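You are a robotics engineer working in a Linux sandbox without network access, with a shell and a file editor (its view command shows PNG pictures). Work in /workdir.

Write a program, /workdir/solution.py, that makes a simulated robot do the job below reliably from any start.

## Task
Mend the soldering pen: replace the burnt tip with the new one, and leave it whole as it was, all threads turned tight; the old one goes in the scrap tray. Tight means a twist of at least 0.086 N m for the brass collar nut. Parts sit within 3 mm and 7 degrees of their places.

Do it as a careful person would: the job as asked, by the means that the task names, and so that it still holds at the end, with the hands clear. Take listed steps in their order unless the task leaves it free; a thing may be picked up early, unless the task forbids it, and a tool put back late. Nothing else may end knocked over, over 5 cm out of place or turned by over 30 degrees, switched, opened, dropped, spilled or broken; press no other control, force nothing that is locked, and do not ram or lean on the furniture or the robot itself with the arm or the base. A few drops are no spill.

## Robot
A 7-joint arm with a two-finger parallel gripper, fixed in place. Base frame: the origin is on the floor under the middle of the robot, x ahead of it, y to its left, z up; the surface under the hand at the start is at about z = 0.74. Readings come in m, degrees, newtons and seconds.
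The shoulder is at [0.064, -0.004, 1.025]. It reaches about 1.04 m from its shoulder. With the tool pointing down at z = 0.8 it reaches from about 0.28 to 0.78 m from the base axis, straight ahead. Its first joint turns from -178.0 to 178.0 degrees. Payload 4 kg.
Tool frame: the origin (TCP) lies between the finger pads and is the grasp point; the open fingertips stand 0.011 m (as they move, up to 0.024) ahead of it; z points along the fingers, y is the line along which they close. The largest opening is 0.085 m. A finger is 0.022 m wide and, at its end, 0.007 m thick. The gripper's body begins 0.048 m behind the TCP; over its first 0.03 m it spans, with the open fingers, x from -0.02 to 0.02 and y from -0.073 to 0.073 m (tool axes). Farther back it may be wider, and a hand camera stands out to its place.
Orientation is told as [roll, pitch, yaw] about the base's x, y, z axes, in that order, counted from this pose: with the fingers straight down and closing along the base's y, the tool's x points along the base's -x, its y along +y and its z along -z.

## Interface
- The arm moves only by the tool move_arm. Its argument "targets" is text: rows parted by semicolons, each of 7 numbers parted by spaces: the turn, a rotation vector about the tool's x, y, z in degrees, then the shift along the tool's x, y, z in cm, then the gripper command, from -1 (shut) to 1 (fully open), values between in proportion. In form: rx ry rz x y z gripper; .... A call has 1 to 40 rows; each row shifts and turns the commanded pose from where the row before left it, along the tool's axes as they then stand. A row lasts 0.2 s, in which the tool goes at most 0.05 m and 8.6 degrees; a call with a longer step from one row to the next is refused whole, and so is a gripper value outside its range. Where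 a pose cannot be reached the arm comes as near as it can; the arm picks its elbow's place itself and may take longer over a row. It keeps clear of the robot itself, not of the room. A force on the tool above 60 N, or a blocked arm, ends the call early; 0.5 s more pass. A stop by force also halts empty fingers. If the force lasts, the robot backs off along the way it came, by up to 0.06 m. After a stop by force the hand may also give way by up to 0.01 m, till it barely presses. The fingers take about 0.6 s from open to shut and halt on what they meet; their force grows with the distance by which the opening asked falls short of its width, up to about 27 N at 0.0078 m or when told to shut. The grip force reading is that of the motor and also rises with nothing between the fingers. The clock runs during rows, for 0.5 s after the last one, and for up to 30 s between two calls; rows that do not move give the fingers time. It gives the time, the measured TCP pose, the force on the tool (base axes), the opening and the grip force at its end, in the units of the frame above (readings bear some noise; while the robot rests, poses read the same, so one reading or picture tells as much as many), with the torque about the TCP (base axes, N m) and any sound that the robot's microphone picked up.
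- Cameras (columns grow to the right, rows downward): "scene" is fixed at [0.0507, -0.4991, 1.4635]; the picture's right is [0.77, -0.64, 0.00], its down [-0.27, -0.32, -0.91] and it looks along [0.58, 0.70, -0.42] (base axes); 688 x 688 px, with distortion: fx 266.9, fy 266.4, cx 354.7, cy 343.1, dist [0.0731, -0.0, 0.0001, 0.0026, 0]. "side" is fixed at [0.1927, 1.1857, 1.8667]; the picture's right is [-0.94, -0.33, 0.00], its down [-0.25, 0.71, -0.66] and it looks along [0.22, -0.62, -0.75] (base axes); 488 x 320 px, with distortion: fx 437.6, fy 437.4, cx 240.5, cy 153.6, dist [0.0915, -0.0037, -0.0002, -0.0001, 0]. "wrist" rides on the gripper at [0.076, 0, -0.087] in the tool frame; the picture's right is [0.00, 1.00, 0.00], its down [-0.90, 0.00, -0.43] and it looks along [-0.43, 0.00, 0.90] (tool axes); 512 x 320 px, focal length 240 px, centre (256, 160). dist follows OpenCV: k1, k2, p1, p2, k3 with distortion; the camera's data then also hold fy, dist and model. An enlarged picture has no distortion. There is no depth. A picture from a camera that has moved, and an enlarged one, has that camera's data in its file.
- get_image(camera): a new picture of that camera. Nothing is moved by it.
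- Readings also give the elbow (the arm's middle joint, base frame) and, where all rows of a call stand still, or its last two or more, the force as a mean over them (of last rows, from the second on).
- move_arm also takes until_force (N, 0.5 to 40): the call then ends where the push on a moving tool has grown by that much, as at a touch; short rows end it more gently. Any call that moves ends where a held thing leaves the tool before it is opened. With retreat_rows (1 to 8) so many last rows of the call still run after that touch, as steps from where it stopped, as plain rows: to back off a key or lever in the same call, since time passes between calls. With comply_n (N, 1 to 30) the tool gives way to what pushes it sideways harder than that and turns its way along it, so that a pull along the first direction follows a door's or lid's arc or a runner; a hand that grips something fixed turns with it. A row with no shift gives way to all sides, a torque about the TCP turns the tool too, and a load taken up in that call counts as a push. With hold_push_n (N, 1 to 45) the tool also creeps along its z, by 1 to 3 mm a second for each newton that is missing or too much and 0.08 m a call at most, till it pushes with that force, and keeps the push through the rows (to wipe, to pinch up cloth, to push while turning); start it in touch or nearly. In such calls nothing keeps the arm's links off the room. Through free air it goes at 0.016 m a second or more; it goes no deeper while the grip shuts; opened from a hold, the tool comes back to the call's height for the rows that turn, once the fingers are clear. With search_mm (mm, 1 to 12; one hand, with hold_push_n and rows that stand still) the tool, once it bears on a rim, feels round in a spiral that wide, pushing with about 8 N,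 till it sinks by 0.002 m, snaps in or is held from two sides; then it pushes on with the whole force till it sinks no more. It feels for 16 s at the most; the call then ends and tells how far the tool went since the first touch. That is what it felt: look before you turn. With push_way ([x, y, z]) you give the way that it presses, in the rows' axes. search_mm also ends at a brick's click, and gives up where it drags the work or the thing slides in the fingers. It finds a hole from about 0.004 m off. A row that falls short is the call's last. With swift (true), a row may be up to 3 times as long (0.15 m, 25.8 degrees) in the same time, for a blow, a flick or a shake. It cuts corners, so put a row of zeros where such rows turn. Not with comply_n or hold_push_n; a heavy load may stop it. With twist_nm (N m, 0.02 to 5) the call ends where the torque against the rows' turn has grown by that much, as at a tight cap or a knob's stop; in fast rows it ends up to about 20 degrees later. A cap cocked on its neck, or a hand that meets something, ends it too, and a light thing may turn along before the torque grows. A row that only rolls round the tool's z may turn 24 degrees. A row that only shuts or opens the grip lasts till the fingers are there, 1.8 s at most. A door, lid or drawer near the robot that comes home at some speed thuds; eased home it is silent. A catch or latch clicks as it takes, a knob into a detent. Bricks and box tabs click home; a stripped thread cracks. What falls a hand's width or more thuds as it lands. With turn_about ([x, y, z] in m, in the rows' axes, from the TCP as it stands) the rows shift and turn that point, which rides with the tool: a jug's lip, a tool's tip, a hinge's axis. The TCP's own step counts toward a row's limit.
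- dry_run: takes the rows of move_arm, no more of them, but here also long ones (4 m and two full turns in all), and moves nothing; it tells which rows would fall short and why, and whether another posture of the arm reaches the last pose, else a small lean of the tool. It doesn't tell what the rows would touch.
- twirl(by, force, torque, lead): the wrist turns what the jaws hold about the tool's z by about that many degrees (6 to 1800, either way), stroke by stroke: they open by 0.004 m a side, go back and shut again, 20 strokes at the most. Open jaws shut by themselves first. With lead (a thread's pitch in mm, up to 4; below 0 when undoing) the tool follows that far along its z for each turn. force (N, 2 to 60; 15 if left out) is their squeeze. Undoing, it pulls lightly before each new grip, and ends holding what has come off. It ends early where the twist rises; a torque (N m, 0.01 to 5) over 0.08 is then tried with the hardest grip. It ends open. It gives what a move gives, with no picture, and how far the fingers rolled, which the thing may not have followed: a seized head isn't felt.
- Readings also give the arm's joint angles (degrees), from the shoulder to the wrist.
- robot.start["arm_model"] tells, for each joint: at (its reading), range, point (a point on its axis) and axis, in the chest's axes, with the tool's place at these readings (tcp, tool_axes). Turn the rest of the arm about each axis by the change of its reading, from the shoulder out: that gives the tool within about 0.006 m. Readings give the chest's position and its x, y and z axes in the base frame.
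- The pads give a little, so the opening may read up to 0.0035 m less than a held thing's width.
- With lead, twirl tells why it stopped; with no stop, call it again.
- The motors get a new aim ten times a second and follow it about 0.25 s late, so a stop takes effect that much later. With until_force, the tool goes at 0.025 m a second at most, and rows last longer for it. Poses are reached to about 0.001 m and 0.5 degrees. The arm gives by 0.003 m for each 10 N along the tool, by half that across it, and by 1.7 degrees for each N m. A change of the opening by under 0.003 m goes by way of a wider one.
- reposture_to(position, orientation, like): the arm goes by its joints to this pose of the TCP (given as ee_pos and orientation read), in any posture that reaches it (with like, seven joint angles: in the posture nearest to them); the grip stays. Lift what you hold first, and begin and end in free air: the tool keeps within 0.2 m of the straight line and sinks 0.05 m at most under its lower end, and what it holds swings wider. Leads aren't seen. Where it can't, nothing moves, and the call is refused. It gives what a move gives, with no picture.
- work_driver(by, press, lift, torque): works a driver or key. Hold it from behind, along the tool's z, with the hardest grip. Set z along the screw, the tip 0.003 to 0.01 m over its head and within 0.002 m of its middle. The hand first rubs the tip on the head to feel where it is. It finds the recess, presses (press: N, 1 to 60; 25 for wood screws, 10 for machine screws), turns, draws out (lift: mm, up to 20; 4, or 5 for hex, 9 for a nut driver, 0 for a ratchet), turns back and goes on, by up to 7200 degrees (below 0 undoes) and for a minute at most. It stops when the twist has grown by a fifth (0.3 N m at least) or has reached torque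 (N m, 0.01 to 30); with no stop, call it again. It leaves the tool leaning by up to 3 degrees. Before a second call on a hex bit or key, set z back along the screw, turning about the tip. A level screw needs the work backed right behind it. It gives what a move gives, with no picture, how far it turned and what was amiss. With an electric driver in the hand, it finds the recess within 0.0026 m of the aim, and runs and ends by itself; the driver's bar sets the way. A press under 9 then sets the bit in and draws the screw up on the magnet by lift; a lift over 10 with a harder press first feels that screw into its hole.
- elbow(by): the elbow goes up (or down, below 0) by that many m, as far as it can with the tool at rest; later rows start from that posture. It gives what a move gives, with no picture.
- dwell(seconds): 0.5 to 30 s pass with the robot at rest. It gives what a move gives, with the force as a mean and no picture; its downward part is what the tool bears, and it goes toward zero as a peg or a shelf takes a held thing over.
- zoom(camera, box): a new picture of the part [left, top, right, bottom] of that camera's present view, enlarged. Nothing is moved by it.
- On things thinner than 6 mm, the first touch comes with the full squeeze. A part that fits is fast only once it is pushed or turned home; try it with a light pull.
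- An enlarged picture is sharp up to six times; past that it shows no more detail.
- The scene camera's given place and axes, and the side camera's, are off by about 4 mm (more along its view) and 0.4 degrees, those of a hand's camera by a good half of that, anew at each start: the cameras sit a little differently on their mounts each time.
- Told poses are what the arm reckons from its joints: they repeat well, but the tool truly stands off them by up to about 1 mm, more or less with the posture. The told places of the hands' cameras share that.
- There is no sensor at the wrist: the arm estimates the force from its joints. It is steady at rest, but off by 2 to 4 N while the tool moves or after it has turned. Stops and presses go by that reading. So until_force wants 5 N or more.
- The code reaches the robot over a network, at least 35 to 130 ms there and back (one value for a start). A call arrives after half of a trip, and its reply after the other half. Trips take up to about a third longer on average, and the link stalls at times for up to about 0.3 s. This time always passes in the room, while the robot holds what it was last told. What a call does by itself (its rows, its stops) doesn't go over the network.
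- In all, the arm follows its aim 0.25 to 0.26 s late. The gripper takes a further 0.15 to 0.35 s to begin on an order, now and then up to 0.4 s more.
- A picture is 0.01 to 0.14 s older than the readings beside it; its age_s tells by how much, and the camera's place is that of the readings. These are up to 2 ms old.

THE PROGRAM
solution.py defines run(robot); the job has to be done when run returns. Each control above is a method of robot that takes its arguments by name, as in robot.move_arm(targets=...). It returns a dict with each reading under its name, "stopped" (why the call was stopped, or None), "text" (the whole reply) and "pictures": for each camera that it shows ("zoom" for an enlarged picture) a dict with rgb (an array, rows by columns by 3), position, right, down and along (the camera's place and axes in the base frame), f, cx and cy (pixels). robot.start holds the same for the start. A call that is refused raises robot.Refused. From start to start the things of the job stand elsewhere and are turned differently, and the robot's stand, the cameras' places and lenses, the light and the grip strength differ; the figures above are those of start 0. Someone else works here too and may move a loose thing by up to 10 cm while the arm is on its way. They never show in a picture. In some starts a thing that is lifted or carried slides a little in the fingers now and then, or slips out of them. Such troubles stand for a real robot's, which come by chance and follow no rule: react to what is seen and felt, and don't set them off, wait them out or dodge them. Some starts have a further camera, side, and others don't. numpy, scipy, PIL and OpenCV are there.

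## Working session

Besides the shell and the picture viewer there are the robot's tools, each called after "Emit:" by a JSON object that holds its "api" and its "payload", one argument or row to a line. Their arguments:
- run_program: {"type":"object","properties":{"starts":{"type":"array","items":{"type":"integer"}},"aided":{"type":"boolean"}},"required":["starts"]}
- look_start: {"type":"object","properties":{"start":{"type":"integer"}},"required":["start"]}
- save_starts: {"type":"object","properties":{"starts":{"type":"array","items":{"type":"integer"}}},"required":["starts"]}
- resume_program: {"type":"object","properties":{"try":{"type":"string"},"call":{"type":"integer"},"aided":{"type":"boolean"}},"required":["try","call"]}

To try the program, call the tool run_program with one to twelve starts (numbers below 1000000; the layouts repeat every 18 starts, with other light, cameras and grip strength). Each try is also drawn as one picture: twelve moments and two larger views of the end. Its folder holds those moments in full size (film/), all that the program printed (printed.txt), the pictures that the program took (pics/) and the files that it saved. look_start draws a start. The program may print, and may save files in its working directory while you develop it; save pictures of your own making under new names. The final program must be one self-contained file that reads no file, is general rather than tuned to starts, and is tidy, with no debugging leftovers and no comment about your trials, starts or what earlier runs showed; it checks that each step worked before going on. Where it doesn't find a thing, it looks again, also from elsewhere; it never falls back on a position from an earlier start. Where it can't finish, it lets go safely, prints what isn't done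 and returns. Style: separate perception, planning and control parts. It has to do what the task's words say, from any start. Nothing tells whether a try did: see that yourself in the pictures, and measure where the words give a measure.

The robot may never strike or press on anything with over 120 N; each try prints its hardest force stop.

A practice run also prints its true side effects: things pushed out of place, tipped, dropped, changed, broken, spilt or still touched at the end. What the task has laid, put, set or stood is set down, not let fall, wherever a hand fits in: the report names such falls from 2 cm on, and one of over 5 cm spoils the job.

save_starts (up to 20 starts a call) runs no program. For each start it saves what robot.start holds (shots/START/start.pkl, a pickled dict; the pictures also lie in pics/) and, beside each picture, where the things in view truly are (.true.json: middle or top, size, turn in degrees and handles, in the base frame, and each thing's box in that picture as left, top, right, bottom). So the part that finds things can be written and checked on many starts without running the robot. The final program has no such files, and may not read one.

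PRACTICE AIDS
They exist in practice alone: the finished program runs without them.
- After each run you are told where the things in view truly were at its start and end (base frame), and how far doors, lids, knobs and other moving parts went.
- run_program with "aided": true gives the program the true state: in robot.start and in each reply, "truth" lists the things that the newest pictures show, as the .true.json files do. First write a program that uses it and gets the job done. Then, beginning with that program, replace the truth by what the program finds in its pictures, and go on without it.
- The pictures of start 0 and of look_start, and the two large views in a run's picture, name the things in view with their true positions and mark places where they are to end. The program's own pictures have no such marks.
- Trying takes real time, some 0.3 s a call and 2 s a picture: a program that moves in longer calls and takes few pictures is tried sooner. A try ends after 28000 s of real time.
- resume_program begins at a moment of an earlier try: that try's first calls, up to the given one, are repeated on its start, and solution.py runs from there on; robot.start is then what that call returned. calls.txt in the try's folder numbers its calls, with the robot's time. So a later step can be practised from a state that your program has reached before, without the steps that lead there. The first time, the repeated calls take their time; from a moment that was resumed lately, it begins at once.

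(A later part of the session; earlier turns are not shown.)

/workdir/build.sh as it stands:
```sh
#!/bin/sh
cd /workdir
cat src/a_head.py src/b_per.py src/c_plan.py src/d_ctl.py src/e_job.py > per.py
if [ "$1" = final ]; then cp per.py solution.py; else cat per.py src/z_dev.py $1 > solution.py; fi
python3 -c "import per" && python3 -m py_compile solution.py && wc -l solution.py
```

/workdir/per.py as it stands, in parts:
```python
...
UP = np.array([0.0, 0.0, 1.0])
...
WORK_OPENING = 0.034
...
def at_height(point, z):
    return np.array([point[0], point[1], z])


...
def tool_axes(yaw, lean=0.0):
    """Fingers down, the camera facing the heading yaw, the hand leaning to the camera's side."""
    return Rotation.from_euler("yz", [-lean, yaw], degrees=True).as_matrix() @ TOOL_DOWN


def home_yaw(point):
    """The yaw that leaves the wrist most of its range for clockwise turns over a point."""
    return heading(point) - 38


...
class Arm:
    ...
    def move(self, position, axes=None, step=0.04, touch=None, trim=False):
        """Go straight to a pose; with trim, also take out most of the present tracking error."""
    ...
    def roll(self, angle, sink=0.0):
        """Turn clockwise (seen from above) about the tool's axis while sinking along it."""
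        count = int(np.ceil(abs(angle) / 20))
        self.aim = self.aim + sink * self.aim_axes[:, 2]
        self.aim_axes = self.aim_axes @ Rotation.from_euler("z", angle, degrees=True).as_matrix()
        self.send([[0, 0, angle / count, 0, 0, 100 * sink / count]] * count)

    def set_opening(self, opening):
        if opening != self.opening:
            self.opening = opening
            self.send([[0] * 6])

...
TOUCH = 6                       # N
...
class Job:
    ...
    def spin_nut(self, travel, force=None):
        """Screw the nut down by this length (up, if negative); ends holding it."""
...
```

Emit:
{"api": "run_program", "payload": {
  "starts": [4,1,7,2],
  "aided": true
}}

```text
start 4: the program ran to its end; ended at 297 s after 216 calls; force stops 0; side effects: none; picture: runs/017_start4/film.png
truly, at the start (base frame, m): new tip middle [0.352, 0.4, 0.772], turned -80.0 degrees; steel barrel middle [0.45, 0.3, 0.902], turned -90.0 degrees; brass collar nut middle [0.45, 0.3, 0.875], turned -90.0 degrees; burnt tip middle [0.45, 0.3, 0.922], turned -90.0 degrees; scrap top [0.369, 0.194, 0.744], turned -107.0 degrees; wooden tip rest middle [0.421, 0.411, 0.751], turned -80.0 degrees; scrap tray middle [0.369, 0.194, 0.749], turned -107.0 degrees
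truly, at the end (base frame, m): new tip middle [0.352, 0.4, 0.772], turned -80.0 degrees; steel barrel middle [0.45, 0.3, 0.902], turned -73.0 degrees; brass collar nut middle [0.45, 0.3, 0.881], turned 146.0 degrees; burnt tip middle [0.45, 0.299, 0.922], turned -80.0 degrees; scrap top [0.369, 0.194, 0.744], turned -107.0 degrees; wooden tip rest middle [0.421, 0.411, 0.751], turned -80.0 degrees; scrap tray middle [0.369, 0.194, 0.749], turned -107.0 degrees; tip leaflet middle [0.727, 0.231, 0.873], turned -73.0 degrees; red patch plug middle [0.426, -0.013, 0.746], turned 0.0 degrees; blue patch plug middle [0.332, -0.016, 0.746], turned 0.0 degrees; yellow patch plug middle [0.285, -0.026, 0.746], turned 0.0 degrees
0.005 0 (0.887, 127.0) (0.881, 128.0) STUCK (0.881, 129.0) STUCK (0.881, 129.0)
0.003 0 (0.884, 131.0) (0.881, 137.0) STUCK (0.881, 137.0) STUCK (0.881, 138.0)
0.0015 1 (0.883, -149.0) (0.881, -150.0) STUCK (0.881, -146.0) STUCK (0.882, -145.0)
0.0 0 (0.881, -74.0) (0.881, -74.0) free (0.891, -74.0) STUCK (0.881, -74.0)
0.005 1 (0.886, -3.0) (0.881, -5.0) STUCK (0.881, -5.0) STUCK (0.881, -5.0)
0.003 1 (0.884, 68.0) (0.881, 68.0) STUCK (0.881, 68.0) STUCK (0.881, 68.0)
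0.0015 1 (0.883, 140.0) (0.881, 140.0) STUCK (0.882, 140.0) free (0.891, 140.0)
0.0 0 (0.881, 140.0) (0.881, 140.0) free (0.891, 140.0) STUCK (0.882, 146.0)
end t 297.4 calls 216

start 1: the program ran to its end; ended at 284 s after 198 calls; force stops 0; side effects: none; picture: runs/017_start1/film.png
truly, at the start (base frame, m): new tip middle [0.308, 0.626, 0.772], turned -100.0 degrees; steel barrel middle [0.45, 0.45, 0.902], turned -90.0 degrees; brass collar nut middle [0.45, 0.45, 0.875], turned -90.0 degrees; scrap top [0.416, 0.284, 0.744], turned -115.0 degrees; yellow patch plug middle [0.285, 0.124, 0.746], turned 0.0 degrees; blue patch plug middle [0.332, 0.134, 0.746], turned 0.0 degrees; scrap tray middle [0.416, 0.284, 0.749], turned -115.0 degrees
truly, at the end (base frame, m): new tip middle [0.308, 0.626, 0.772], turned -100.0 degrees; steel barrel middle [0.45, 0.45, 0.902], turned -105.0 degrees; brass collar nut middle [0.45, 0.45, 0.881], turned 151.0 degrees; burnt tip middle [0.45, 0.45, 0.922], turned -101.0 degrees; scrap top [0.416, 0.284, 0.744], turned -115.0 degrees; scrap tray middle [0.416, 0.284, 0.749], turned -115.0 degrees; wooden tip rest middle [0.377, 0.613, 0.751], turned -100.0 degrees; tip leaflet middle [0.711, 0.438, 0.873], turned -93.0 degrees; red patch plug middle [0.426, 0.137, 0.746], turned 0.0 degrees; blue patch plug middle [0.332, 0.134, 0.746], turned 0.0 degrees; yellow patch plug middle [0.285, 0.124, 0.746], turned 0.0 degrees
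0.005 0 (0.887, 102.0) (0.881, 104.0) STUCK (0.881, 68.0) STUCK (0.881, 68.0)
0.003 0 (0.884, 72.0) (0.881, 85.0) free (0.892, 86.0) STUCK (0.881, 86.0)
0.0015 0 (0.882, 86.0) (0.881, 85.0) free (0.891, 85.0) STUCK (0.881, 85.0)
0.0 0 (0.881, 82.0) (0.881, 82.0) STUCK (0.881, 83.0) STUCK (0.881, 83.0)
0.005 0 (0.886, 81.0) (0.881, 80.0) free (0.891, 82.0) STUCK (0.881, 81.0)
0.003 0 (0.884, 81.0) (0.881, 79.0) STUCK (0.881, 78.0) STUCK (0.881, 78.0)
0.0015 1 (0.883, 151.0) (0.881, 151.0) free (0.891, 151.0) STUCK (0.881, 150.0)
0.0 0 (0.881, 151.0) (0.881, 151.0) free (0.892, 151.0) STUCK (0.881, 151.0)
end t 284.1 calls 198

start 7: the program ran to its end; ended at 326 s after 222 calls; force stops 0; side effects: none; picture: runs/017_start7/film.png
truly, at the start (base frame, m): new tip middle [0.452, 0.327, 0.772], turned -87.0 degrees; steel barrel middle [0.55, 0.25, 0.902], turned -90.0 degrees; brass collar nut middle [0.55, 0.25, 0.875], turned -90.0 degrees; scrap top [0.535, 0.078, 0.744], turned -97.0 degrees
truly, at the end (base frame, m): new tip middle [0.452, 0.327, 0.772], turned -87.0 degrees; steel barrel middle [0.55, 0.25, 0.902], turned -81.0 degrees; brass collar nut middle [0.55, 0.25, 0.881], turned 166.0 degrees; burnt tip middle [0.55, 0.25, 0.922], turned -90.0 degrees; scrap top [0.535, 0.078, 0.744], turned -97.0 degrees; wooden tip rest middle [0.522, 0.331, 0.751], turned -87.0 degrees; tip leaflet middle [0.766, 0.213, 0.873], turned -86.0 degrees; scrap tray middle [0.535, 0.078, 0.749], turned -97.0 degrees; red patch plug middle [0.526, -0.063, 0.746], turned 0.0 degrees; blue patch plug middle [0.432, -0.066, 0.746], turned 0.0 degrees; yellow patch plug middle [0.385, -0.076, 0.746], turned 0.0 degrees
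0.005 0 (0.888, 95.0) (0.881, 95.0) free (0.885, 94.0) free (0.886, 93.0)
0.003 1 (0.885, 167.0) (0.881, 167.0) free (0.89, 167.0) free (0.889, 167.0)
0.0015 0 (0.881, 166.0) (0.881, 166.0) STUCK (0.881, 165.0) free (0.888, 165.0)
0.0 1 (0.881, -122.0) (0.881, -122.0) free (0.884, -124.0) free (0.887, -124.0)
0.005 1 (0.887, -49.0) (0.881, -49.0) free (0.881, -54.0) free (0.887, -54.0)
0.003 1 (0.884, 23.0) (0.881, 23.0) free (0.881, 24.0) free (0.886, 23.0)
0.0015 1 (0.883, 95.0) (0.881, 95.0) free (0.882, 93.0) free (0.886, 92.0)
0.0 0 (0.881, 165.0) (0.881, 165.0) free (0.89, 165.0) free (0.889, 165.0)
end t 326.4 calls 222

start 2: the program crashed; ended at 4 s after 2 calls; force stops 0; side effects: none; picture: runs/017_start2/film.png
truly, at the start (base frame, m): new tip middle [0.504, 0.52, 0.772], turned -109.0 degrees; steel barrel middle [0.55, 0.4, 0.902], turned -90.0 degrees; brass collar nut middle [0.55, 0.4, 0.875], turned -90.0 degrees; burnt tip middle [0.55, 0.4, 0.922], turned -90.0 degrees; scrap top [0.513, 0.235, 0.744], turned -126.0 degrees
truly, at the end (base frame, m): new tip middle [0.504, 0.52, 0.772], turned -109.0 degrees; steel barrel middle [0.55, 0.4, 0.902], turned -90.0 degrees; brass collar nut middle [0.55, 0.4, 0.875], turned -90.0 degrees; burnt tip middle [0.55, 0.4, 0.922], turned -90.0 degrees; scrap top [0.513, 0.235, 0.744], turned -126.0 degrees; wooden tip rest middle [0.57, 0.497, 0.751], turned -109.0 degrees; scrap tray middle [0.513, 0.235, 0.749], turned -126.0 degrees
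Traceback (most recent call last):
  File "solution.py", line 1077, in run
    try: _run(spy); print('end t',spy.last['t'],'calls',spy.n)
         ~~~~^^^^^
  File "solution.py", line 1085, in _run
    job.spin_nut(-0.0064)
    ~~~~~~~~~~~~^^^^^^^^^
  File "solution.py", line 1046, in g
    r=f(s,*a,**k)
  File "solution.py", line 839, in spin_nut
    self.surround_nut(max(-angle / strokes, 0))
    ~~~~~~~~~~~~~~~~~^^^^^^^^^^^^^^^^^^^^^^^^^^
  File "solution.py", line 815, in surround_nut
    self.over_pen(0.06)
    ~~~~~~~~~~~~~^^^^^^
  File "solution.py", line 666, in over_pen
    self.travel(self.seat + height * UP)
    ~~~~~~~~~~~^^^^^^^^^^^^^^^^^^^^^^^^^
  File "solution.py", line 663, in travel
    self.arm.follow([poses[0], *poses, poses[-1], (goal, tool_axes(yaw))])
    ~~~~~~~~~~~~~~~^^^^^^^^^^^^^^^^^^^^^^^^^^^^^^^^^^^^^^^^^^^^^^^^^^^^^^^
  File "solution.py", line 561, in follow
    self.send([row for position, axes in poses for row in self.rows_to(position, axes, 0.04)])
    ~~~~~~~~~^^^^^^^^^^^^^^^^^^^^^^^^^^^^^^^^^^^^^^^^^^^^^^^^^^^^^^^^^^^^^^^^^^^^^^^^^^^^^^^^^
  File "solution.py", line 547, in send
    raise Setback(f"the arm did not get there ({stopped})")
<run_path>.Setback: the arm did not get there (out of reach, approached as far as the arm can)
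```

```bash
cd /workdir && cat > x_catch.py <<'EOF'

def _run(robot):
    job=Job(robot); arm=job.arm
    T={t['name']:t for t in robot.start['truth']}
    job.seat=at_height(T['brass collar nut']['centre'],0.9)
    def nut(): return robot.T['nut'][0][2],robot.T['nut'][1]
    arm.move(at_height(arm.aim,1.02))
    job.spin_nut(-0.0064)
    for h,cw in ((0.005,0),(0.005,0),(0.0,0),(0.0,5),(0.0,10),(0.0,20),(0.0,0),(0.0,40)):
        for k in range(4):
            job.spin_nut(-0.0002)
            held=arm.aim
            if not arm.move(held+0.005*UP,step=0.001,touch=TOUCH): break
        if h<0.005: arm.move(held+h*UP,step=0.002)
        if cw: arm.roll(cw)
        arm.set_opening(WORK_OPENING)
        n1=nut()
        arm.move(job.seat+0.0145*UP,tool_axes(home_yaw(job.seat)-90),trim=True); arm.set_opening(0.0062)
        res=[]
        for j in range(4):
            stuck=arm.move(job.seat+0.03*UP,step=0.003,touch=6)
            res.append(('STUCK' if stuck else 'free',*nut()))
            if not stuck: break
            arm.move(job.seat+0.0225*UP); f=arm.reading['ft_force'][2]
            arm.roll(-25); res.append((f,arm.reading['ft_force'][2],*nut()))
        arm.move(job.seat+0.0145*UP,step=0.005)
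        print(h,cw,k,n1,*res)
        arm.set_opening(WORK_OPENING); arm.move(job.seat+0.0003*UP,step=0.005)
EOF
./build.sh x_catch.py
```

```text
1106 solution.py
```

Emit:
{"api": "run_program", "payload": {
  "starts": [4,1,7,2],
  "aided": true
}}

```text
start 4: the program ran to its end; ended at 342 s after 244 calls; force stops 0; side effects: none; picture: runs/018_start4/film.png
truly, at the start (base frame, m): new tip middle [0.352, 0.4, 0.772], turned -80.0 degrees; steel barrel middle [0.45, 0.3, 0.902], turned -90.0 degrees; brass collar nut middle [0.45, 0.3, 0.875], turned -90.0 degrees; burnt tip middle [0.45, 0.3, 0.922], turned -90.0 degrees; scrap top [0.369, 0.194, 0.744], turned -107.0 degrees; wooden tip rest middle [0.421, 0.411, 0.751], turned -80.0 degrees; scrap tray middle [0.369, 0.194, 0.749], turned -107.0 degrees
truly, at the end (base frame, m): new tip middle [0.352, 0.4, 0.772], turned -80.0 degrees; steel barrel middle [0.45, 0.3, 0.902], turned 117.0 degrees; brass collar nut middle [0.45, 0.3, 0.881], turned -49.0 degrees; burnt tip middle [0.45, 0.3, 0.922], turned -93.0 degrees; scrap top [0.369, 0.194, 0.744], turned -107.0 degrees; wooden tip rest middle [0.421, 0.411, 0.751], turned -80.0 degrees; scrap tray middle [0.369, 0.194, 0.749], turned -107.0 degrees; tip leaflet middle [0.727, 0.231, 0.873], turned -73.0 degrees; red patch plug middle [0.426, -0.013, 0.746], turned 0.0 degrees; blue patch plug middle [0.332, -0.016, 0.746], turned 0.0 degrees; yellow patch plug middle [0.285, -0.026, 0.746], turned 0.0 degrees
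0.005 0 0 (0.881, 123.0) ('STUCK', 0.882, 123.0) (-0.3, -1.7, 0.883, 149.0) ('free', 0.891, 149.0)
0.005 0 1 (0.881, -140.0) ('STUCK', 0.882, -140.0) (-1.3, 0.9, 0.884, -115.0) ('free', 0.892, -117.0)
0.0 0 1 (0.881, -44.0) ('STUCK', 0.882, -44.0) (-1.3, -1.7, 0.883, -19.0) ('free', 0.891, -19.0)
0.0 5 1 (0.881, 49.0) ('STUCK', 0.881, 48.0) (-5.5, -6.1, 0.881, 54.0) ('free', 0.89, 54.0)
0.0 10 1 (0.881, 119.0) ('STUCK', 0.881, 119.0) (-7.6, -0.8, 0.886, 130.0) ('free', 0.892, 130.0)
0.0 20 0 (0.881, 110.0) ('STUCK', 0.881, 110.0) (-5.3, -1.5, 0.884, 135.0) ('free', 0.891, 135.0)
0.0 0 1 (0.881, -150.0) ('STUCK', 0.882, -150.0) (-0.4, -1.9, 0.884, -125.0) ('free', 0.891, -125.0)
0.0 40 1 (0.881, -92.0) ('STUCK', 0.881, -93.0) (-6.2, -7.3, 0.881, -73.0) ('STUCK', 0.881, -73.0) (-5.3, -2.0, 0.884, -48.0) ('free', 0.891, -48.0)
end t 342.1 calls 244

start 1: the program ran to its end; ended at 355 s after 240 calls; force stops 0; side effects: none; picture: runs/018_start1/film.png
truly, at the start (base frame, m): new tip middle [0.308, 0.626, 0.772], turned -100.0 degrees; steel barrel middle [0.45, 0.45, 0.902], turned -90.0 degrees; brass collar nut middle [0.45, 0.45, 0.875], turned -90.0 degrees; scrap top [0.416, 0.284, 0.744], turned -115.0 degrees; yellow patch plug middle [0.285, 0.124, 0.746], turned 0.0 degrees; blue patch plug middle [0.332, 0.134, 0.746], turned 0.0 degrees; scrap tray middle [0.416, 0.284, 0.749], turned -115.0 degrees
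truly, at the end (base frame, m): new tip middle [0.308, 0.626, 0.772], turned -100.0 degrees; steel barrel middle [0.45, 0.45, 0.902], turned 152.0 degrees; brass collar nut middle [0.45, 0.45, 0.881], turned 136.0 degrees; burnt tip middle [0.45, 0.45, 0.922], turned -91.0 degrees; scrap top [0.416, 0.284, 0.744], turned -115.0 degrees; scrap tray middle [0.416, 0.284, 0.749], turned -115.0 degrees; wooden tip rest middle [0.377, 0.613, 0.751], turned -100.0 degrees; tip leaflet middle [0.711, 0.438, 0.873], turned -93.0 degrees; red patch plug middle [0.426, 0.137, 0.746], turned 0.0 degrees; blue patch plug middle [0.332, 0.134, 0.746], turned 0.0 degrees; yellow patch plug middle [0.285, 0.124, 0.746], turned 0.0 degrees
0.005 0 0 (0.881, 104.0) ('STUCK', 0.882, 103.0) (-1.6, -0.5, 0.884, 128.0) ('free', 0.891, 128.0)
0.005 0 1 (0.881, -159.0) ('free', 0.892, -159.0)
0.0 0 1 (0.881, -87.0) ('STUCK', 0.882, -87.0) (-1.9, -1.7, 0.881, -84.0) ('free', 0.883, -84.0)
0.0 5 0 (0.881, -17.0) ('STUCK', 0.881, -17.0) (-5.0, -3.7, 0.882, -12.0) ('free', 0.892, -12.0)
0.0 10 0 (0.881, -22.0) ('STUCK', 0.881, -22.0) (-4.3, -6.6, 0.881, -12.0) ('free', 0.891, -12.0)
0.0 20 0 (0.881, -31.0) ('STUCK', 0.881, -31.0) (-6.0, -6.1, 0.881, -26.0) ('free', 0.891, -26.0)
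0.0 0 2 (0.881, 44.0) ('STUCK', 0.882, 45.0) (0.0, -1.1, 0.883, 70.0) ('free', 0.891, 70.0)
0.0 40 1 (0.881, 109.0) ('STUCK', 0.881, 109.0) (-3.8, -5.5, 0.881, 134.0) ('STUCK', 0.881, 134.0) (0.4, -0.5, 0.881, 134.0) ('STUCK', 0.881, 134.0) (-0.4, 0.1, 0.881, 134.0) ('STUCK', 0.881, 134.0) (-0.5, -2.4, 0.881, 136.0)
end t 354.9 calls 240

start 7: the program ran to its end; ended at 340 s after 231 calls; force stops 0; side effects: none; picture: runs/018_start7/film.png
truly, at the start (base frame, m): new tip middle [0.452, 0.327, 0.772], turned -87.0 degrees; steel barrel middle [0.55, 0.25, 0.902], turned -90.0 degrees; brass collar nut middle [0.55, 0.25, 0.875], turned -90.0 degrees; scrap top [0.535, 0.078, 0.744], turned -97.0 degrees
truly, at the end (base frame, m): new tip middle [0.452, 0.327, 0.772], turned -87.0 degrees; steel barrel middle [0.55, 0.25, 0.902], turned 137.0 degrees; brass collar nut middle [0.55, 0.25, 0.881], turned 79.0 degrees; burnt tip middle [0.55, 0.25, 0.922], turned -89.0 degrees; scrap top [0.535, 0.078, 0.744], turned -97.0 degrees; wooden tip rest middle [0.522, 0.331, 0.751], turned -87.0 degrees; tip leaflet middle [0.766, 0.213, 0.873], turned -86.0 degrees; scrap tray middle [0.535, 0.078, 0.749], turned -97.0 degrees; red patch plug middle [0.526, -0.063, 0.746], turned 0.0 degrees; blue patch plug middle [0.432, -0.066, 0.746], turned 0.0 degrees; yellow patch plug middle [0.385, -0.076, 0.746], turned 0.0 degrees
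0.005 0 0 (0.881, 95.0) ('STUCK', 0.882, 97.0) (-0.2, 1.0, 0.881, 109.0) ('free', 0.889, 109.0)
0.005 0 1 (0.881, 174.0) ('STUCK', 0.881, 174.0) (-1.8, -1.7, 0.881, 174.0) ('free', 0.889, 174.0)
0.0 0 0 (0.881, 173.0) ('free', 0.885, 173.0)
0.0 5 0 (0.881, -124.0) ('STUCK', 0.881, -124.0) (-5.0, -3.4, 0.881, -116.0) ('free', 0.89, -116.0)
0.0 10 1 (0.881, -58.0) ('STUCK', 0.881, -58.0) (-3.3, -3.8, 0.881, -48.0) ('free', 0.89, -48.0)
0.0 20 1 (0.881, 3.0) ('STUCK', 0.881, 3.0) (-4.8, -2.0, 0.884, 27.0) ('free', 0.891, 27.0)
0.0 0 0 (0.881, 44.0) ('free', 0.891, 44.0)
0.0 40 1 (0.881, 77.0) ('STUCK', 0.881, 77.0) (-1.7, -1.5, 0.881, 79.0) ('STUCK', 0.881, 79.0) (0.5, -0.3, 0.881, 79.0) ('STUCK', 0.881, 79.0) (-0.8, -2.6, 0.881, 79.0) ('STUCK', 0.881, 79.0) (0.9, 0.4, 0.881, 79.0)
end t 339.7 calls 231

start 2: the program ran to its end; ended at 306 s after 211 calls; force stops 0; side effects: none; picture: runs/018_start2/film.png
truly, at the start (base frame, m): new tip middle [0.504, 0.52, 0.772], turned -109.0 degrees; steel barrel middle [0.55, 0.4, 0.902], turned -90.0 degrees; brass collar nut middle [0.55, 0.4, 0.875], turned -90.0 degrees; burnt tip middle [0.55, 0.4, 0.922], turned -90.0 degrees; scrap top [0.513, 0.235, 0.744], turned -126.0 degrees
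truly, at the end (base frame, m): new tip middle [0.504, 0.52, 0.772], turned -109.0 degrees; steel barrel middle [0.55, 0.4, 0.902], turned 115.0 degrees; brass collar nut middle [0.55, 0.4, 0.881], turned -59.0 degrees; burnt tip middle [0.55, 0.4, 0.922], turned -88.0 degrees; scrap top [0.513, 0.235, 0.744], turned -126.0 degrees; wooden tip rest middle [0.57, 0.497, 0.751], turned -109.0 degrees; scrap tray middle [0.513, 0.235, 0.749], turned -126.0 degrees; tip leaflet middle [0.855, 0.363, 0.873], turned -75.0 degrees; red patch plug middle [0.526, 0.087, 0.746], turned 0.0 degrees; blue patch plug middle [0.432, 0.084, 0.746], turned 0.0 degrees; yellow patch plug middle [0.385, 0.074, 0.746], turned 0.0 degrees
0.005 0 0 (0.881, 97.0) ('free', 0.881, 98.0)
0.005 0 0 (0.881, 174.0) ('STUCK', 0.881, 174.0) (-0.5, -0.3, 0.884, -161.0) ('free', 0.891, -161.0)
0.0 0 0 (0.881, 175.0) ('STUCK', 0.882, 175.0) (-0.4, 0.6, 0.883, -160.0) ('free', 0.89, -160.0)
0.0 5 0 (0.881, -165.0) ('STUCK', 0.881, -160.0) (-0.1, 0.6, 0.883, -136.0) ('free', 0.89, -136.0)
0.0 10 0 (0.881, -157.0) ('STUCK', 0.881, -157.0) (-4.0, 1.6, 0.883, -147.0) ('free', 0.89, -147.0)
0.0 20 1 (0.881, -94.0) ('STUCK', 0.881, -94.0) (-4.1, 0.7, 0.884, -71.0) ('free', 0.891, -71.0)
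0.0 0 0 (0.881, -74.0) ('STUCK', 0.881, -74.0) (-0.5, 1.4, 0.885, -49.0) ('free', 0.892, -49.0)
0.0 40 0 (0.881, -88.0) ('STUCK', 0.881, -88.0) (-4.3, -5.6, 0.881, -63.0) ('STUCK', 0.881, -59.0) (4.4, 3.8, 0.881, -59.0) ('free', 0.881, -59.0)
end t 306.3 calls 211
```

```bash
cd /workdir && cat build.sh && wc -l src/*.py && cat src/a_head.py src/b_per.py
```

```text
#!/bin/sh
cd /workdir
cat src/a_head.py src/b_per.py src/c_plan.py src/d_ctl.py src/e_job.py > per.py
if [ "$1" = final ]; then cp per.py solution.py; else cat per.py src/z_dev.py $1 > solution.py; fi
python3 -c "import per" && python3 -m py_compile solution.py && wc -l solution.py
   80 src/a_head.py
  321 src/b_per.py
   72 src/c_plan.py
  130 src/d_ctl.py
  423 src/e_job.py
   52 src/z_dev.py
 1078 total
"""Replace the burnt tip of a soldering pen that stands upright in a clamp.

The collar nut is undone, the barrel is lifted off with the nut hanging on its
flange and stood on the bench, the burnt tip goes into the scrap tray, the new
tip onto the heater pin, the barrel back over it, and the nut is turned tight.

Lengths are in metres and angles in degrees unless a name or comment says otherwise.
"""
import copy
from collections import namedtuple
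from contextlib import suppress

import cv2
import numpy as np
from scipy.spatial.transform import Rotation

# ----------------------------------------------------------------------------
# The robot and the equipment
# ----------------------------------------------------------------------------

UP = np.array([0.0, 0.0, 1.0])
TOOL_DOWN = np.diag([-1.0, 1.0, -1.0])
CAMERA_PLACE = np.array([0.0758, 0.0, -0.0866])     # in the tool frame
CAMERA_AXES = np.array([[0, 1, 0], [-0.9027, 0, -0.4303], [-0.4303, 0, 0.9027]]).T
FULL_OPENING = 0.085
WORK_OPENING = 0.034
FULL_SQUEEZE = 0.0078           # shortfall of the opening that gives the hardest grip
FINGER_LENGTH = 0.0235          # from the TCP to the ends of nearly shut fingers
BENCH_HEIGHT = 0.74             # nominal; measured again on the pen

# Turned parts from their foot upward, in mm: (radius, height, edges), where the
# edges to look for are "o", the rim at this height, and "|", the flank above it.
HANDLE = [(11.4, -45.0, "o"), (8.6, -34.0, ""), (7.5, -33.6, "o"), (7.5, -24.2, "")]
HEATER = [(3.8, -24.0, "|"), (3.8, 0.0, "")]
NUT = [(11.1, 0.0, "o"), (10.7, 10.5, ""), (10.75, 12.9, "o")]
BARREL = [(5.7, 0.0, "|"), (5.6, 49.0, ""), (5.45, 51.3, "o"), (3.17, 51.35, "o")]
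BARREL_MOUTH = BARREL[1:]
TIP = [(4.0, 0.0, "o|"), (4.0, 24.1, "o"), (2.8, 25.2, "o|"), (2.75, 32.9, "o|"), (0.72, 45.1, "o")]
TIP_POINT = [(2.75, 32.9, "|"), TIP[-1]]

# Heights on the pen count from the seat, the step on which the tip stands.
SEAT_OVER_BENCH = 0.160
NUT_FOOT = -0.031
BARREL_FOOT = -0.024
PIN_TOP = 0.019
TIP_LENGTH = 0.045
NUT_SAG = 0.007                 # how far the nut hangs below a lifted barrel's foot
NUT_WIDTH = 0.0206
PITCH = 0.001
THREAD_LENGTH = 0.006
TIGHT_TORQUE = 0.086            # N m
SLIP_LEVER = 0.01               # twist at which the pads slip round the nut, per newton of squeeze

REST_SIZE, REST_TOP, TIP_PEG, PEG_HEIGHT = (0.19, 0.056), 0.010, 0.070, 0.012
TRAY_SIZE, TRAY_FLOOR, TRAY_RIM = (0.13, 0.10), 0.004, 0.018


def unit(vector):
    vector = np.asarray(vector, float)
    return vector / np.linalg.norm(vector, axis=-1, keepdims=True)


def level(angle):
    """The horizontal unit vector with this heading."""
    return np.array([np.cos(np.radians(angle)), np.sin(np.radians(angle)), 0.0])


def heading(vector):
    return np.degrees(np.arctan2(vector[1], vector[0]))


def at_height(point, z):
    return np.array([point[0], point[1], z])


def apart(first, second):
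    """Distance in the ground plan."""
    return np.linalg.norm(np.asarray(first)[..., :2] - np.asarray(second)[..., :2], axis=-1)


# ----------------------------------------------------------------------------
# Perception
# ----------------------------------------------------------------------------

Outline = namedtuple("Outline", "pixels normals visible")
Board = namedtuple("Board", "centre angle score")
MOUNT_SPREAD = (0.003, 0.003, 0.006, 0.003, 0.003, 0.003)   # m and rad, in the camera's axes


class View:
    """A picture of the hand camera, with the camera's and the tool's pose."""

    def __init__(self, picture):
        self.rgb = np.asarray(picture["rgb"], np.float32)
        self.tone = cv2.GaussianBlur(np.sqrt(self.rgb + 8), (0, 0), 1.0)
        self.eye = np.array(picture["position"], float)
        axes = np.transpose([picture[name] for name in ("right", "down", "along")])
        self.axes = Rotation.from_matrix(axes).as_matrix()
        self.focal = picture["f"]
        self.centre = np.array([picture["cx"], picture["cy"]]) - 0.5
        self.tool_axes = self.axes @ CAMERA_AXES.T
        self.tcp = self.eye - self.tool_axes @ CAMERA_PLACE
        self.gradients = {}

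    def corrected(self, mount_error):
        """This view with the camera shifted (3 values) and turned (3, rad) in its own axes."""
        view = copy.copy(self)
        view.eye = self.eye + self.axes @ mount_error[:3]
        view.axes = self.axes @ Rotation.from_rotvec(mount_error[3:6]).as_matrix()
        return view

    def project(self, points):
        local = (np.asarray(points) - self.eye) @ self.axes
        return self.centre + self.focal * local[..., :2] / np.maximum(local[..., 2:], 1e-3)

    def outline(self, points, tangents, visible=True):
        pixels = self.project(points)
        along = unit(self.project(points + 1e-4 * tangents) - pixels)
        inside = ((pixels > 3) & (pixels < np.array(self.rgb.shape[1::-1]) - 4)).all(1)
        return Outline(pixels, along[:, ::-1] * [-1, 1], inside & visible)

    def edge_strength(self, pixels, normals, blur):
        """How clearly (0 to 1) an edge runs across each normal."""
        if blur not in self.gradients:
            tone = cv2.GaussianBlur(self.tone, (0, 0), blur)
            self.gradients[blur] = [cv2.Sobel(tone, -1, *way, scale=1 / 8) for way in ((1, 0), (0, 1))]
        gx, gy = (sample(gradient, pixels) for gradient in self.gradients[blur])
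        nx, ny = normals[:, :1], normals[:, 1:]
        across = np.linalg.norm(gx * nx + gy * ny, axis=-1)
        along = np.linalg.norm(gx * ny - gy * nx, axis=-1)
        return np.tanh(np.maximum(across - 1.5 * along, 0) / 0.25)

    def edge_offsets(self, pixels, normals, reach):
        """Distance along each normal to the best edge within reach, and its weight."""
        steps = np.arange(-reach - 1, reach + 1.1, 0.5)
        line = sample(self.tone, pixels[:, None] + steps[:, None] * normals[:, None], cv2.BORDER_REPLICATE)
        slope = np.linalg.norm(line[:, 2:] - line[:, :-2], axis=-1)
        before, peak, after, steps = slope[:, :-2], slope[:, 1:-1], slope[:, 2:], steps[2:-2]
        merit = ((peak >= before) & (peak > after)) * np.sqrt(peak) * np.exp(-0.5 * (steps / reach) ** 2)
        best = np.arange(len(merit)), merit.argmax(1)
        before, peak, after = before[best], peak[best], after[best]
        refinement = np.clip((before - after) / np.minimum(before - 2 * peak + after, -1e-6), -1, 1)
        return steps[best[1]] + refinement / 4, (merit[best] > 0) * ramp(peak, 0.08, 0.4)


def sample(image, pixels, border=cv2.BORDER_CONSTANT):
    grid = pixels.reshape(len(pixels), -1, 2).astype(np.float32)
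    values = cv2.remap(image, grid, None, cv2.INTER_LINEAR, borderMode=border)
    return values.reshape(*pixels.shape[:-1], *image.shape[2:])


def ramp(value, zero, one):
    return np.clip((value - zero) / (one - zero), 0, 1)


def profile_edges(profile, eye):
    """Edge points and tangents of a turned part about z, seen from eye = (x, 0, z)."""
    points, tangents = [], []
    for (radius, height, edges), above in zip(profile, profile[1:] + [None]):
        if "o" in edges:
            angle = np.linspace(0, 2 * np.pi, int(8 * radius) + 10, endpoint=False)
            points.append(np.c_[radius * np.cos(angle), radius * np.sin(angle), height + 0 * angle])
            tangents.append(np.c_[-np.sin(angle), np.cos(angle), 0 * angle])
        if "|" in edges:
            taper = (above[0] - radius) / (above[1] - height)
            cos = np.clip((radius + taper * (eye[2] - height)) / eye[0], -0.99, 0.99)
            share = np.linspace(0.08, 0.92, int((above[1] - height) / 1.6) + 2)[:, None]
            for sin in np.sqrt(1 - cos ** 2) * np.array([-1, 1]):
                low, high = (np.array([r * cos, r * sin, z]) for r, z in ((radius, height), above[:2]))
                points.append(low + share * (high - low))
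                tangents.append(unit(high - low) + 0 * share)
    return np.vstack(points), np.vstack(tangents)


def turned_outline(view, parts, origin, axis=UP, screens=()):
    """Outline of coaxial parts, each (profile, height over origin); screens only hide them."""
    height = (view.eye - origin) @ axis
    front = view.eye - origin - height * axis
    frame = np.array([unit(front), np.cross(axis, unit(front)), axis])
    eye = 1000 * np.array([np.linalg.norm(front), 0, height])
    edges = [profile_edges(profile, eye - 1000 * lift * UP) for profile, lift in parts]
    points = np.vstack([edge[0] + 1000 * lift * UP for edge, (_, lift) in zip(edges, parts)])
    tangents = np.vstack([edge[1] for edge in edges])
    sight = points[:, None] + unit(eye - points)[:, None] * np.arange(0.7, 60, 0.7)[:, None]
    off_axis = np.hypot(sight[..., 0], sight[..., 1])
    visible = np.ones(len(points), bool)
    for profile, lift in (*parts, *screens):
        radii, heights, _ = zip(*profile)
        solid = np.interp(sight[..., 2] - 1000 * lift, heights, radii, left=0, right=0)
        visible &= (off_axis > solid - 0.05).all(1)
    return view.outline(origin + points @ frame / 1000, tangents @ frame, visible)


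def pads_outline(view):
    """Outline of the plates behind the finger pads, at the working opening."""
    inner, outer, back, front = 0.0187, 0.0238, -0.0141, 0.0199
    lengthwise = [(y, z, 0, 1) for y in (inner, outer) for z in np.linspace(back, front, 16)[1:-1]]
    crosswise = [(y, z, 1, 0) for z in (back, front) for y in np.linspace(inner, outer, 12)[2:-2]]
    rows = np.array([(0.011, side * y, z, 0, dy, dz) for y, z, dy, dz in lengthwise + crosswise for side in (-1, 1)])
    return view.outline(view.tcp + rows[:, :3] @ view.tool_axes.T, rows[:, 3:] @ view.tool_axes.T)


def match(view, outline, blur=0.5):
    """How well (0 to 1) the picture bears out an outline."""
    pixels, normals, visible = outline
    return view.edge_strength(pixels[visible], normals[visible], blur).mean() if visible.sum() > 20 else 0.0


def best_shift(view, outline, reach):
    """The shift within reach (pixels) that lays an outline on the picture's edges."""
    pixels, normals, visible = outline
    if not visible.any():
        return np.zeros(2)
    steps = np.arange(-reach, reach + 1, 2.0)
    shifts = np.stack(np.meshgrid(steps, steps), -1).reshape(-1, 2)
    return shifts[view.edge_strength(pixels[visible] + shifts[:, None], normals[visible], 1.3).mean(1).argmax()]


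def fit_outline(views, model, guess, spread, search=0):
    """Fit the values of model(view, values) to the edges; returns them and the worst view's match.

    spread is how far each value may plausibly be from its guess; search is the
    reach, in pixels, of a coarse search that comes first.
    """
    guess, spread = np.array(guess, float), np.array(spread, float)
    values = guess.copy()
    for reach in [None] * bool(search) + [5, 4, 3, 2.5, 2.5]:
        rows, errors = [np.eye(len(values))], [(guess - values) / spread]
        for view in views:
            pixels, normals, visible = outline = model(view, values)
            if reach is None:
                offsets, weights = normals @ best_shift(view, outline, search), 1.0
            else:
                offsets, weights = view.edge_offsets(pixels, normals, reach)
                weights = weights / np.hypot(1, 2 * offsets / reach)
            weights = 0.2 * weights * visible
            slopes = [100 * ((model(view, values + step).pixels - pixels) * normals).sum(1)
                      for step in np.diag(spread / 100)]
            rows.append(weights[:, None] * np.transpose(slopes))
            errors.append(weights * offsets)
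        values += spread * np.linalg.lstsq(np.vstack(rows), np.concatenate(errors), rcond=None)[0]
    return values, min(match(view, model(view, values)) for view in views)


def whole_pen(nut_rise=0.0):
    return [(HANDLE, 0.0), (NUT, NUT_FOOT + nut_rise), (BARREL, BARREL_FOOT), (TIP, 0.0)]


def calibrate_on_pads(view):
    """The camera's mounting error from an uncorrected view of the fingers, and the match."""
    def model(view, values):
        return pads_outline(view.corrected(values))

    guesses = [(0, 0, along, 0, 0, 0) for along in np.arange(-0.015, 0.016, 0.003)]
    return max((fit_outline([view], model, guess, MOUNT_SPREAD, search=44) for guess in guesses),
               key=lambda fit: fit[1])


def calibrate_on_pen(pads_view, pen_views, mount_error, seat):
    """A better mounting error and the pen's seat from uncorrected views all round it, and the match."""
    def model(view, values):
        if view is pads_view:
            return pads_outline(view.corrected(values))
        return turned_outline(view.corrected(values), whole_pen(), values[6:])

    values, quality = fit_outline([pads_view, *pen_views], model, [*mount_error, *seat],
                                  [*MOUNT_SPREAD, 0.01, 0.01, 0.01], search=44)
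    return values[:6], values[6:], quality


def locate_upright(views, parts, guess, search, screens=()):
    """Where upright parts stand, at the height of the guess and within search of it; and the match."""
    def model(view, xy):
        return turned_outline(view, parts, at_height(xy, guess[2]), screens=screens)

    reach = search * views[0].focal / np.linalg.norm(views[0].eye - guess)
    xy, quality = fit_outline(views, model, guess[:2], [0.02, 0.02], reach)
    return at_height(xy, guess[2]), quality


def scan_height(view, model, heights):
    """Fits (height, match) of model(view, (height, x, y)), from the likeliest of these heights."""
    rough = np.array([match(view, model(view, (height, 0, 0)), blur=1.3) for height in heights])
    peaks = [index for index in np.argsort(-rough) if rough[index] == rough[max(index - 4, 0):index + 5].max()]
    fits = [fit_outline([view], model, (heights[index], 0, 0), (0.003, 0.0003, 0.0003)) for index in peaks[:4]]
    return [(values[0], quality) for values, quality in fits]


def measure_nut_rise(view, seat):
    """How far the nut stands above its tight place, and the match."""
    def model(view, values):
        parts = whole_pen(values[0])
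        return turned_outline(view, parts[:2], seat + [*values[1:], 0], screens=parts[2:])

    return max(scan_height(view, model, np.arange(-0.001, 0.012, 0.0005)), key=lambda fit: fit[1])


def measure_hang(view, top, expected):
    """How far the foot of a held part is ahead of the TCP, going by the outline of its top; and the match.

    Reflections on the part's body can look like its top, so of two like fits the upper one counts.
    """
    def model(view, values):
        foot = view.tcp + view.tool_axes @ [*values[1:], values[0]]
        return turned_outline(view, [(top, 0.0)], foot, -view.tool_axes[:, 2])

    fits = scan_height(view, model, expected + np.arange(-0.008, 0.036, 0.0005))
    return max(fits, key=lambda fit: fit[1] - 8 * fit[0])


class Colours:
    """Soft masks of the materials in a wide view, judged against the white of the bench."""

    def __init__(self, view):
        pixels = view.rgb[::4, ::4].reshape(-1, 3) + 1
        pale = pixels[pixels.min(1) >= min(0.7, np.median(pixels.min(1) / pixels.max(1))) * pixels.max(1)]
        white = np.median(pale[pale.sum(1) >= np.percentile(pale.sum(1), 60)], axis=0)
        relative = cv2.GaussianBlur(view.rgb + 1, (0, 0), 0.7) / white
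        light = relative.mean(2)
        green, blue = relative[..., 1] / relative[..., 0], relative[..., 2] / relative[..., 0]
        slope = np.hypot(cv2.Sobel(light, -1, 1, 0), cv2.Sobel(light, -1, 0, 1)) / 8
        self.red = ramp(green, 0.66, 0.56) * ramp(blue, 0.75, 0.62)
        self.yellow = ramp(blue, 0.52, 0.38) * ramp(green, 0.52, 0.62)
        self.wood = ramp(blue, 0.3, 0.4) * ramp(blue, 0.8, 0.68) * ramp(green, 0.58, 0.66)
        self.dark = ramp(light, 0.62, 0.48) * ramp(blue, 0.65, 0.8)
        self.bench = ((abs(blue - 1) < 0.12) & (light > 0.62) & (slope < 0.035)).astype(np.float32)


def ground_grid(centre, half, cell, angle=0.0):
    """A square grid of points at the height of centre; its first index runs along the heading angle."""
    steps = np.arange(-half, half + cell / 2, cell)
    return centre + steps[:, None, None] * level(angle) + steps[None, :, None] * level(angle + 90)


def pen_likeness(view, grid):
    """For each bench point, how much the view shows a slim yellow handle on a dark clamp there."""
    colours = Colours(view)
    across = np.cross(UP, unit((view.eye - grid) * [1, 1, 0] + 1e-9))

    def mean(mask, offsets):
        return np.mean([sample(mask, view.project(grid + offset)) for offset in offsets], axis=0)

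    heights = [z * UP for z in (0.05, 0.06, 0.07, 0.08, 0.09, 0.125)]
    handle = mean(colours.yellow, [z + side * across for z in heights for side in (-0.005, 0.005)])
    beside = mean(colours.yellow, [z + side * across for z in heights for side in (-0.02, 0.02)])
    clamp = mean(colours.dark, [0.028 * level(angle) for angle in range(0, 360, 30)])
    around = mean(colours.dark, [0.07 * level(angle) for angle in range(0, 360, 30)])
    return np.maximum(handle - beside, 0) * np.maximum(clamp - around, 0)


def find_pen(views, near):
    """The likeliest seat of a pen within 0.6 m of a point, or None."""
    grid = ground_grid(at_height(near, BENCH_HEIGHT), 0.6, 0.004)
    likeness = np.mean([pen_likeness(view, grid) for view in views], axis=0)
    if likeness.max() < 0.15:
        return None
    return grid[np.unravel_index(likeness.argmax(), likeness.shape)] + SEAT_OVER_BENCH * UP


def find_board(view, mask, size, near):
    """The rectangle of this size, at the height of near, that best fills a mask and ends with it."""
    def best_at(centre, half, cell, angle):
        grid = ground_grid(centre, half, cell, angle)
        plan = sample(mask, view.project(grid))
        inner = [2 * round(length / cell / 2 - 0.5) + 1 for length in size[::-1]]
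        outer = [count + 2 * round(0.012 / cell) for count in inner]
        within, total = (cv2.boxFilter(plan, -1, tuple(box), normalize=False, borderType=cv2.BORDER_REPLICATE)
                         for box in (inner, outer))
        score = within / np.prod(inner) - 1.5 * (total - within) / (np.prod(outer) - np.prod(inner))
        return Board(grid[np.unravel_index(score.argmax(), score.shape)], angle, score.max())

    rough = max((best_at(near, 0.45, 0.004, angle) for angle in range(0, 180, 6)), key=lambda board: board.score)
    return max((best_at(rough.centre, 0.14, 0.001, rough.angle + turn) for turn in range(-5, 6)),
               key=lambda board: board.score)


def find_tray(view, bench):
    tray = find_board(view, Colours(view).red, TRAY_SIZE, at_height(view.tcp, bench + TRAY_RIM))
    return tray if tray.score > 0.5 else None


def find_rest(view, bench):
    rest = find_board(view, Colours(view).wood, REST_SIZE, at_height(view.tcp, bench + REST_TOP))
    return rest if rest.score > 0.5 else None


def free_room(view, grid):
    """For each point of a bench grid, the distance to the nearest spot that is not bare bench."""
    bare = np.pad(sample(Colours(view).bench, view.project(grid)) > 0.5, 1)
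    return cv2.distanceTransform(bare.astype(np.uint8), cv2.DIST_L2, 5)[1:-1, 1:-1] * apart(grid[0, 0], grid[0, 1])


def burnt_tip_in_tray(view, tray):
    """Whether a black thing as large as a tip shows on the tray's floor."""
    floor = ground_grid(tray.centre - (TRAY_RIM - TRAY_FLOOR) * UP, TRAY_SIZE[0] / 2, 0.001, tray.angle)
    inside = abs((floor - tray.centre) @ level(tray.angle + 90)) < TRAY_SIZE[1] / 2
    red = sample(view.rgb, view.project(floor))[inside][:, 0]
    square_mm = (red < 0.5 * np.median(red)).sum()
    return 60 < square_mm < 900
```

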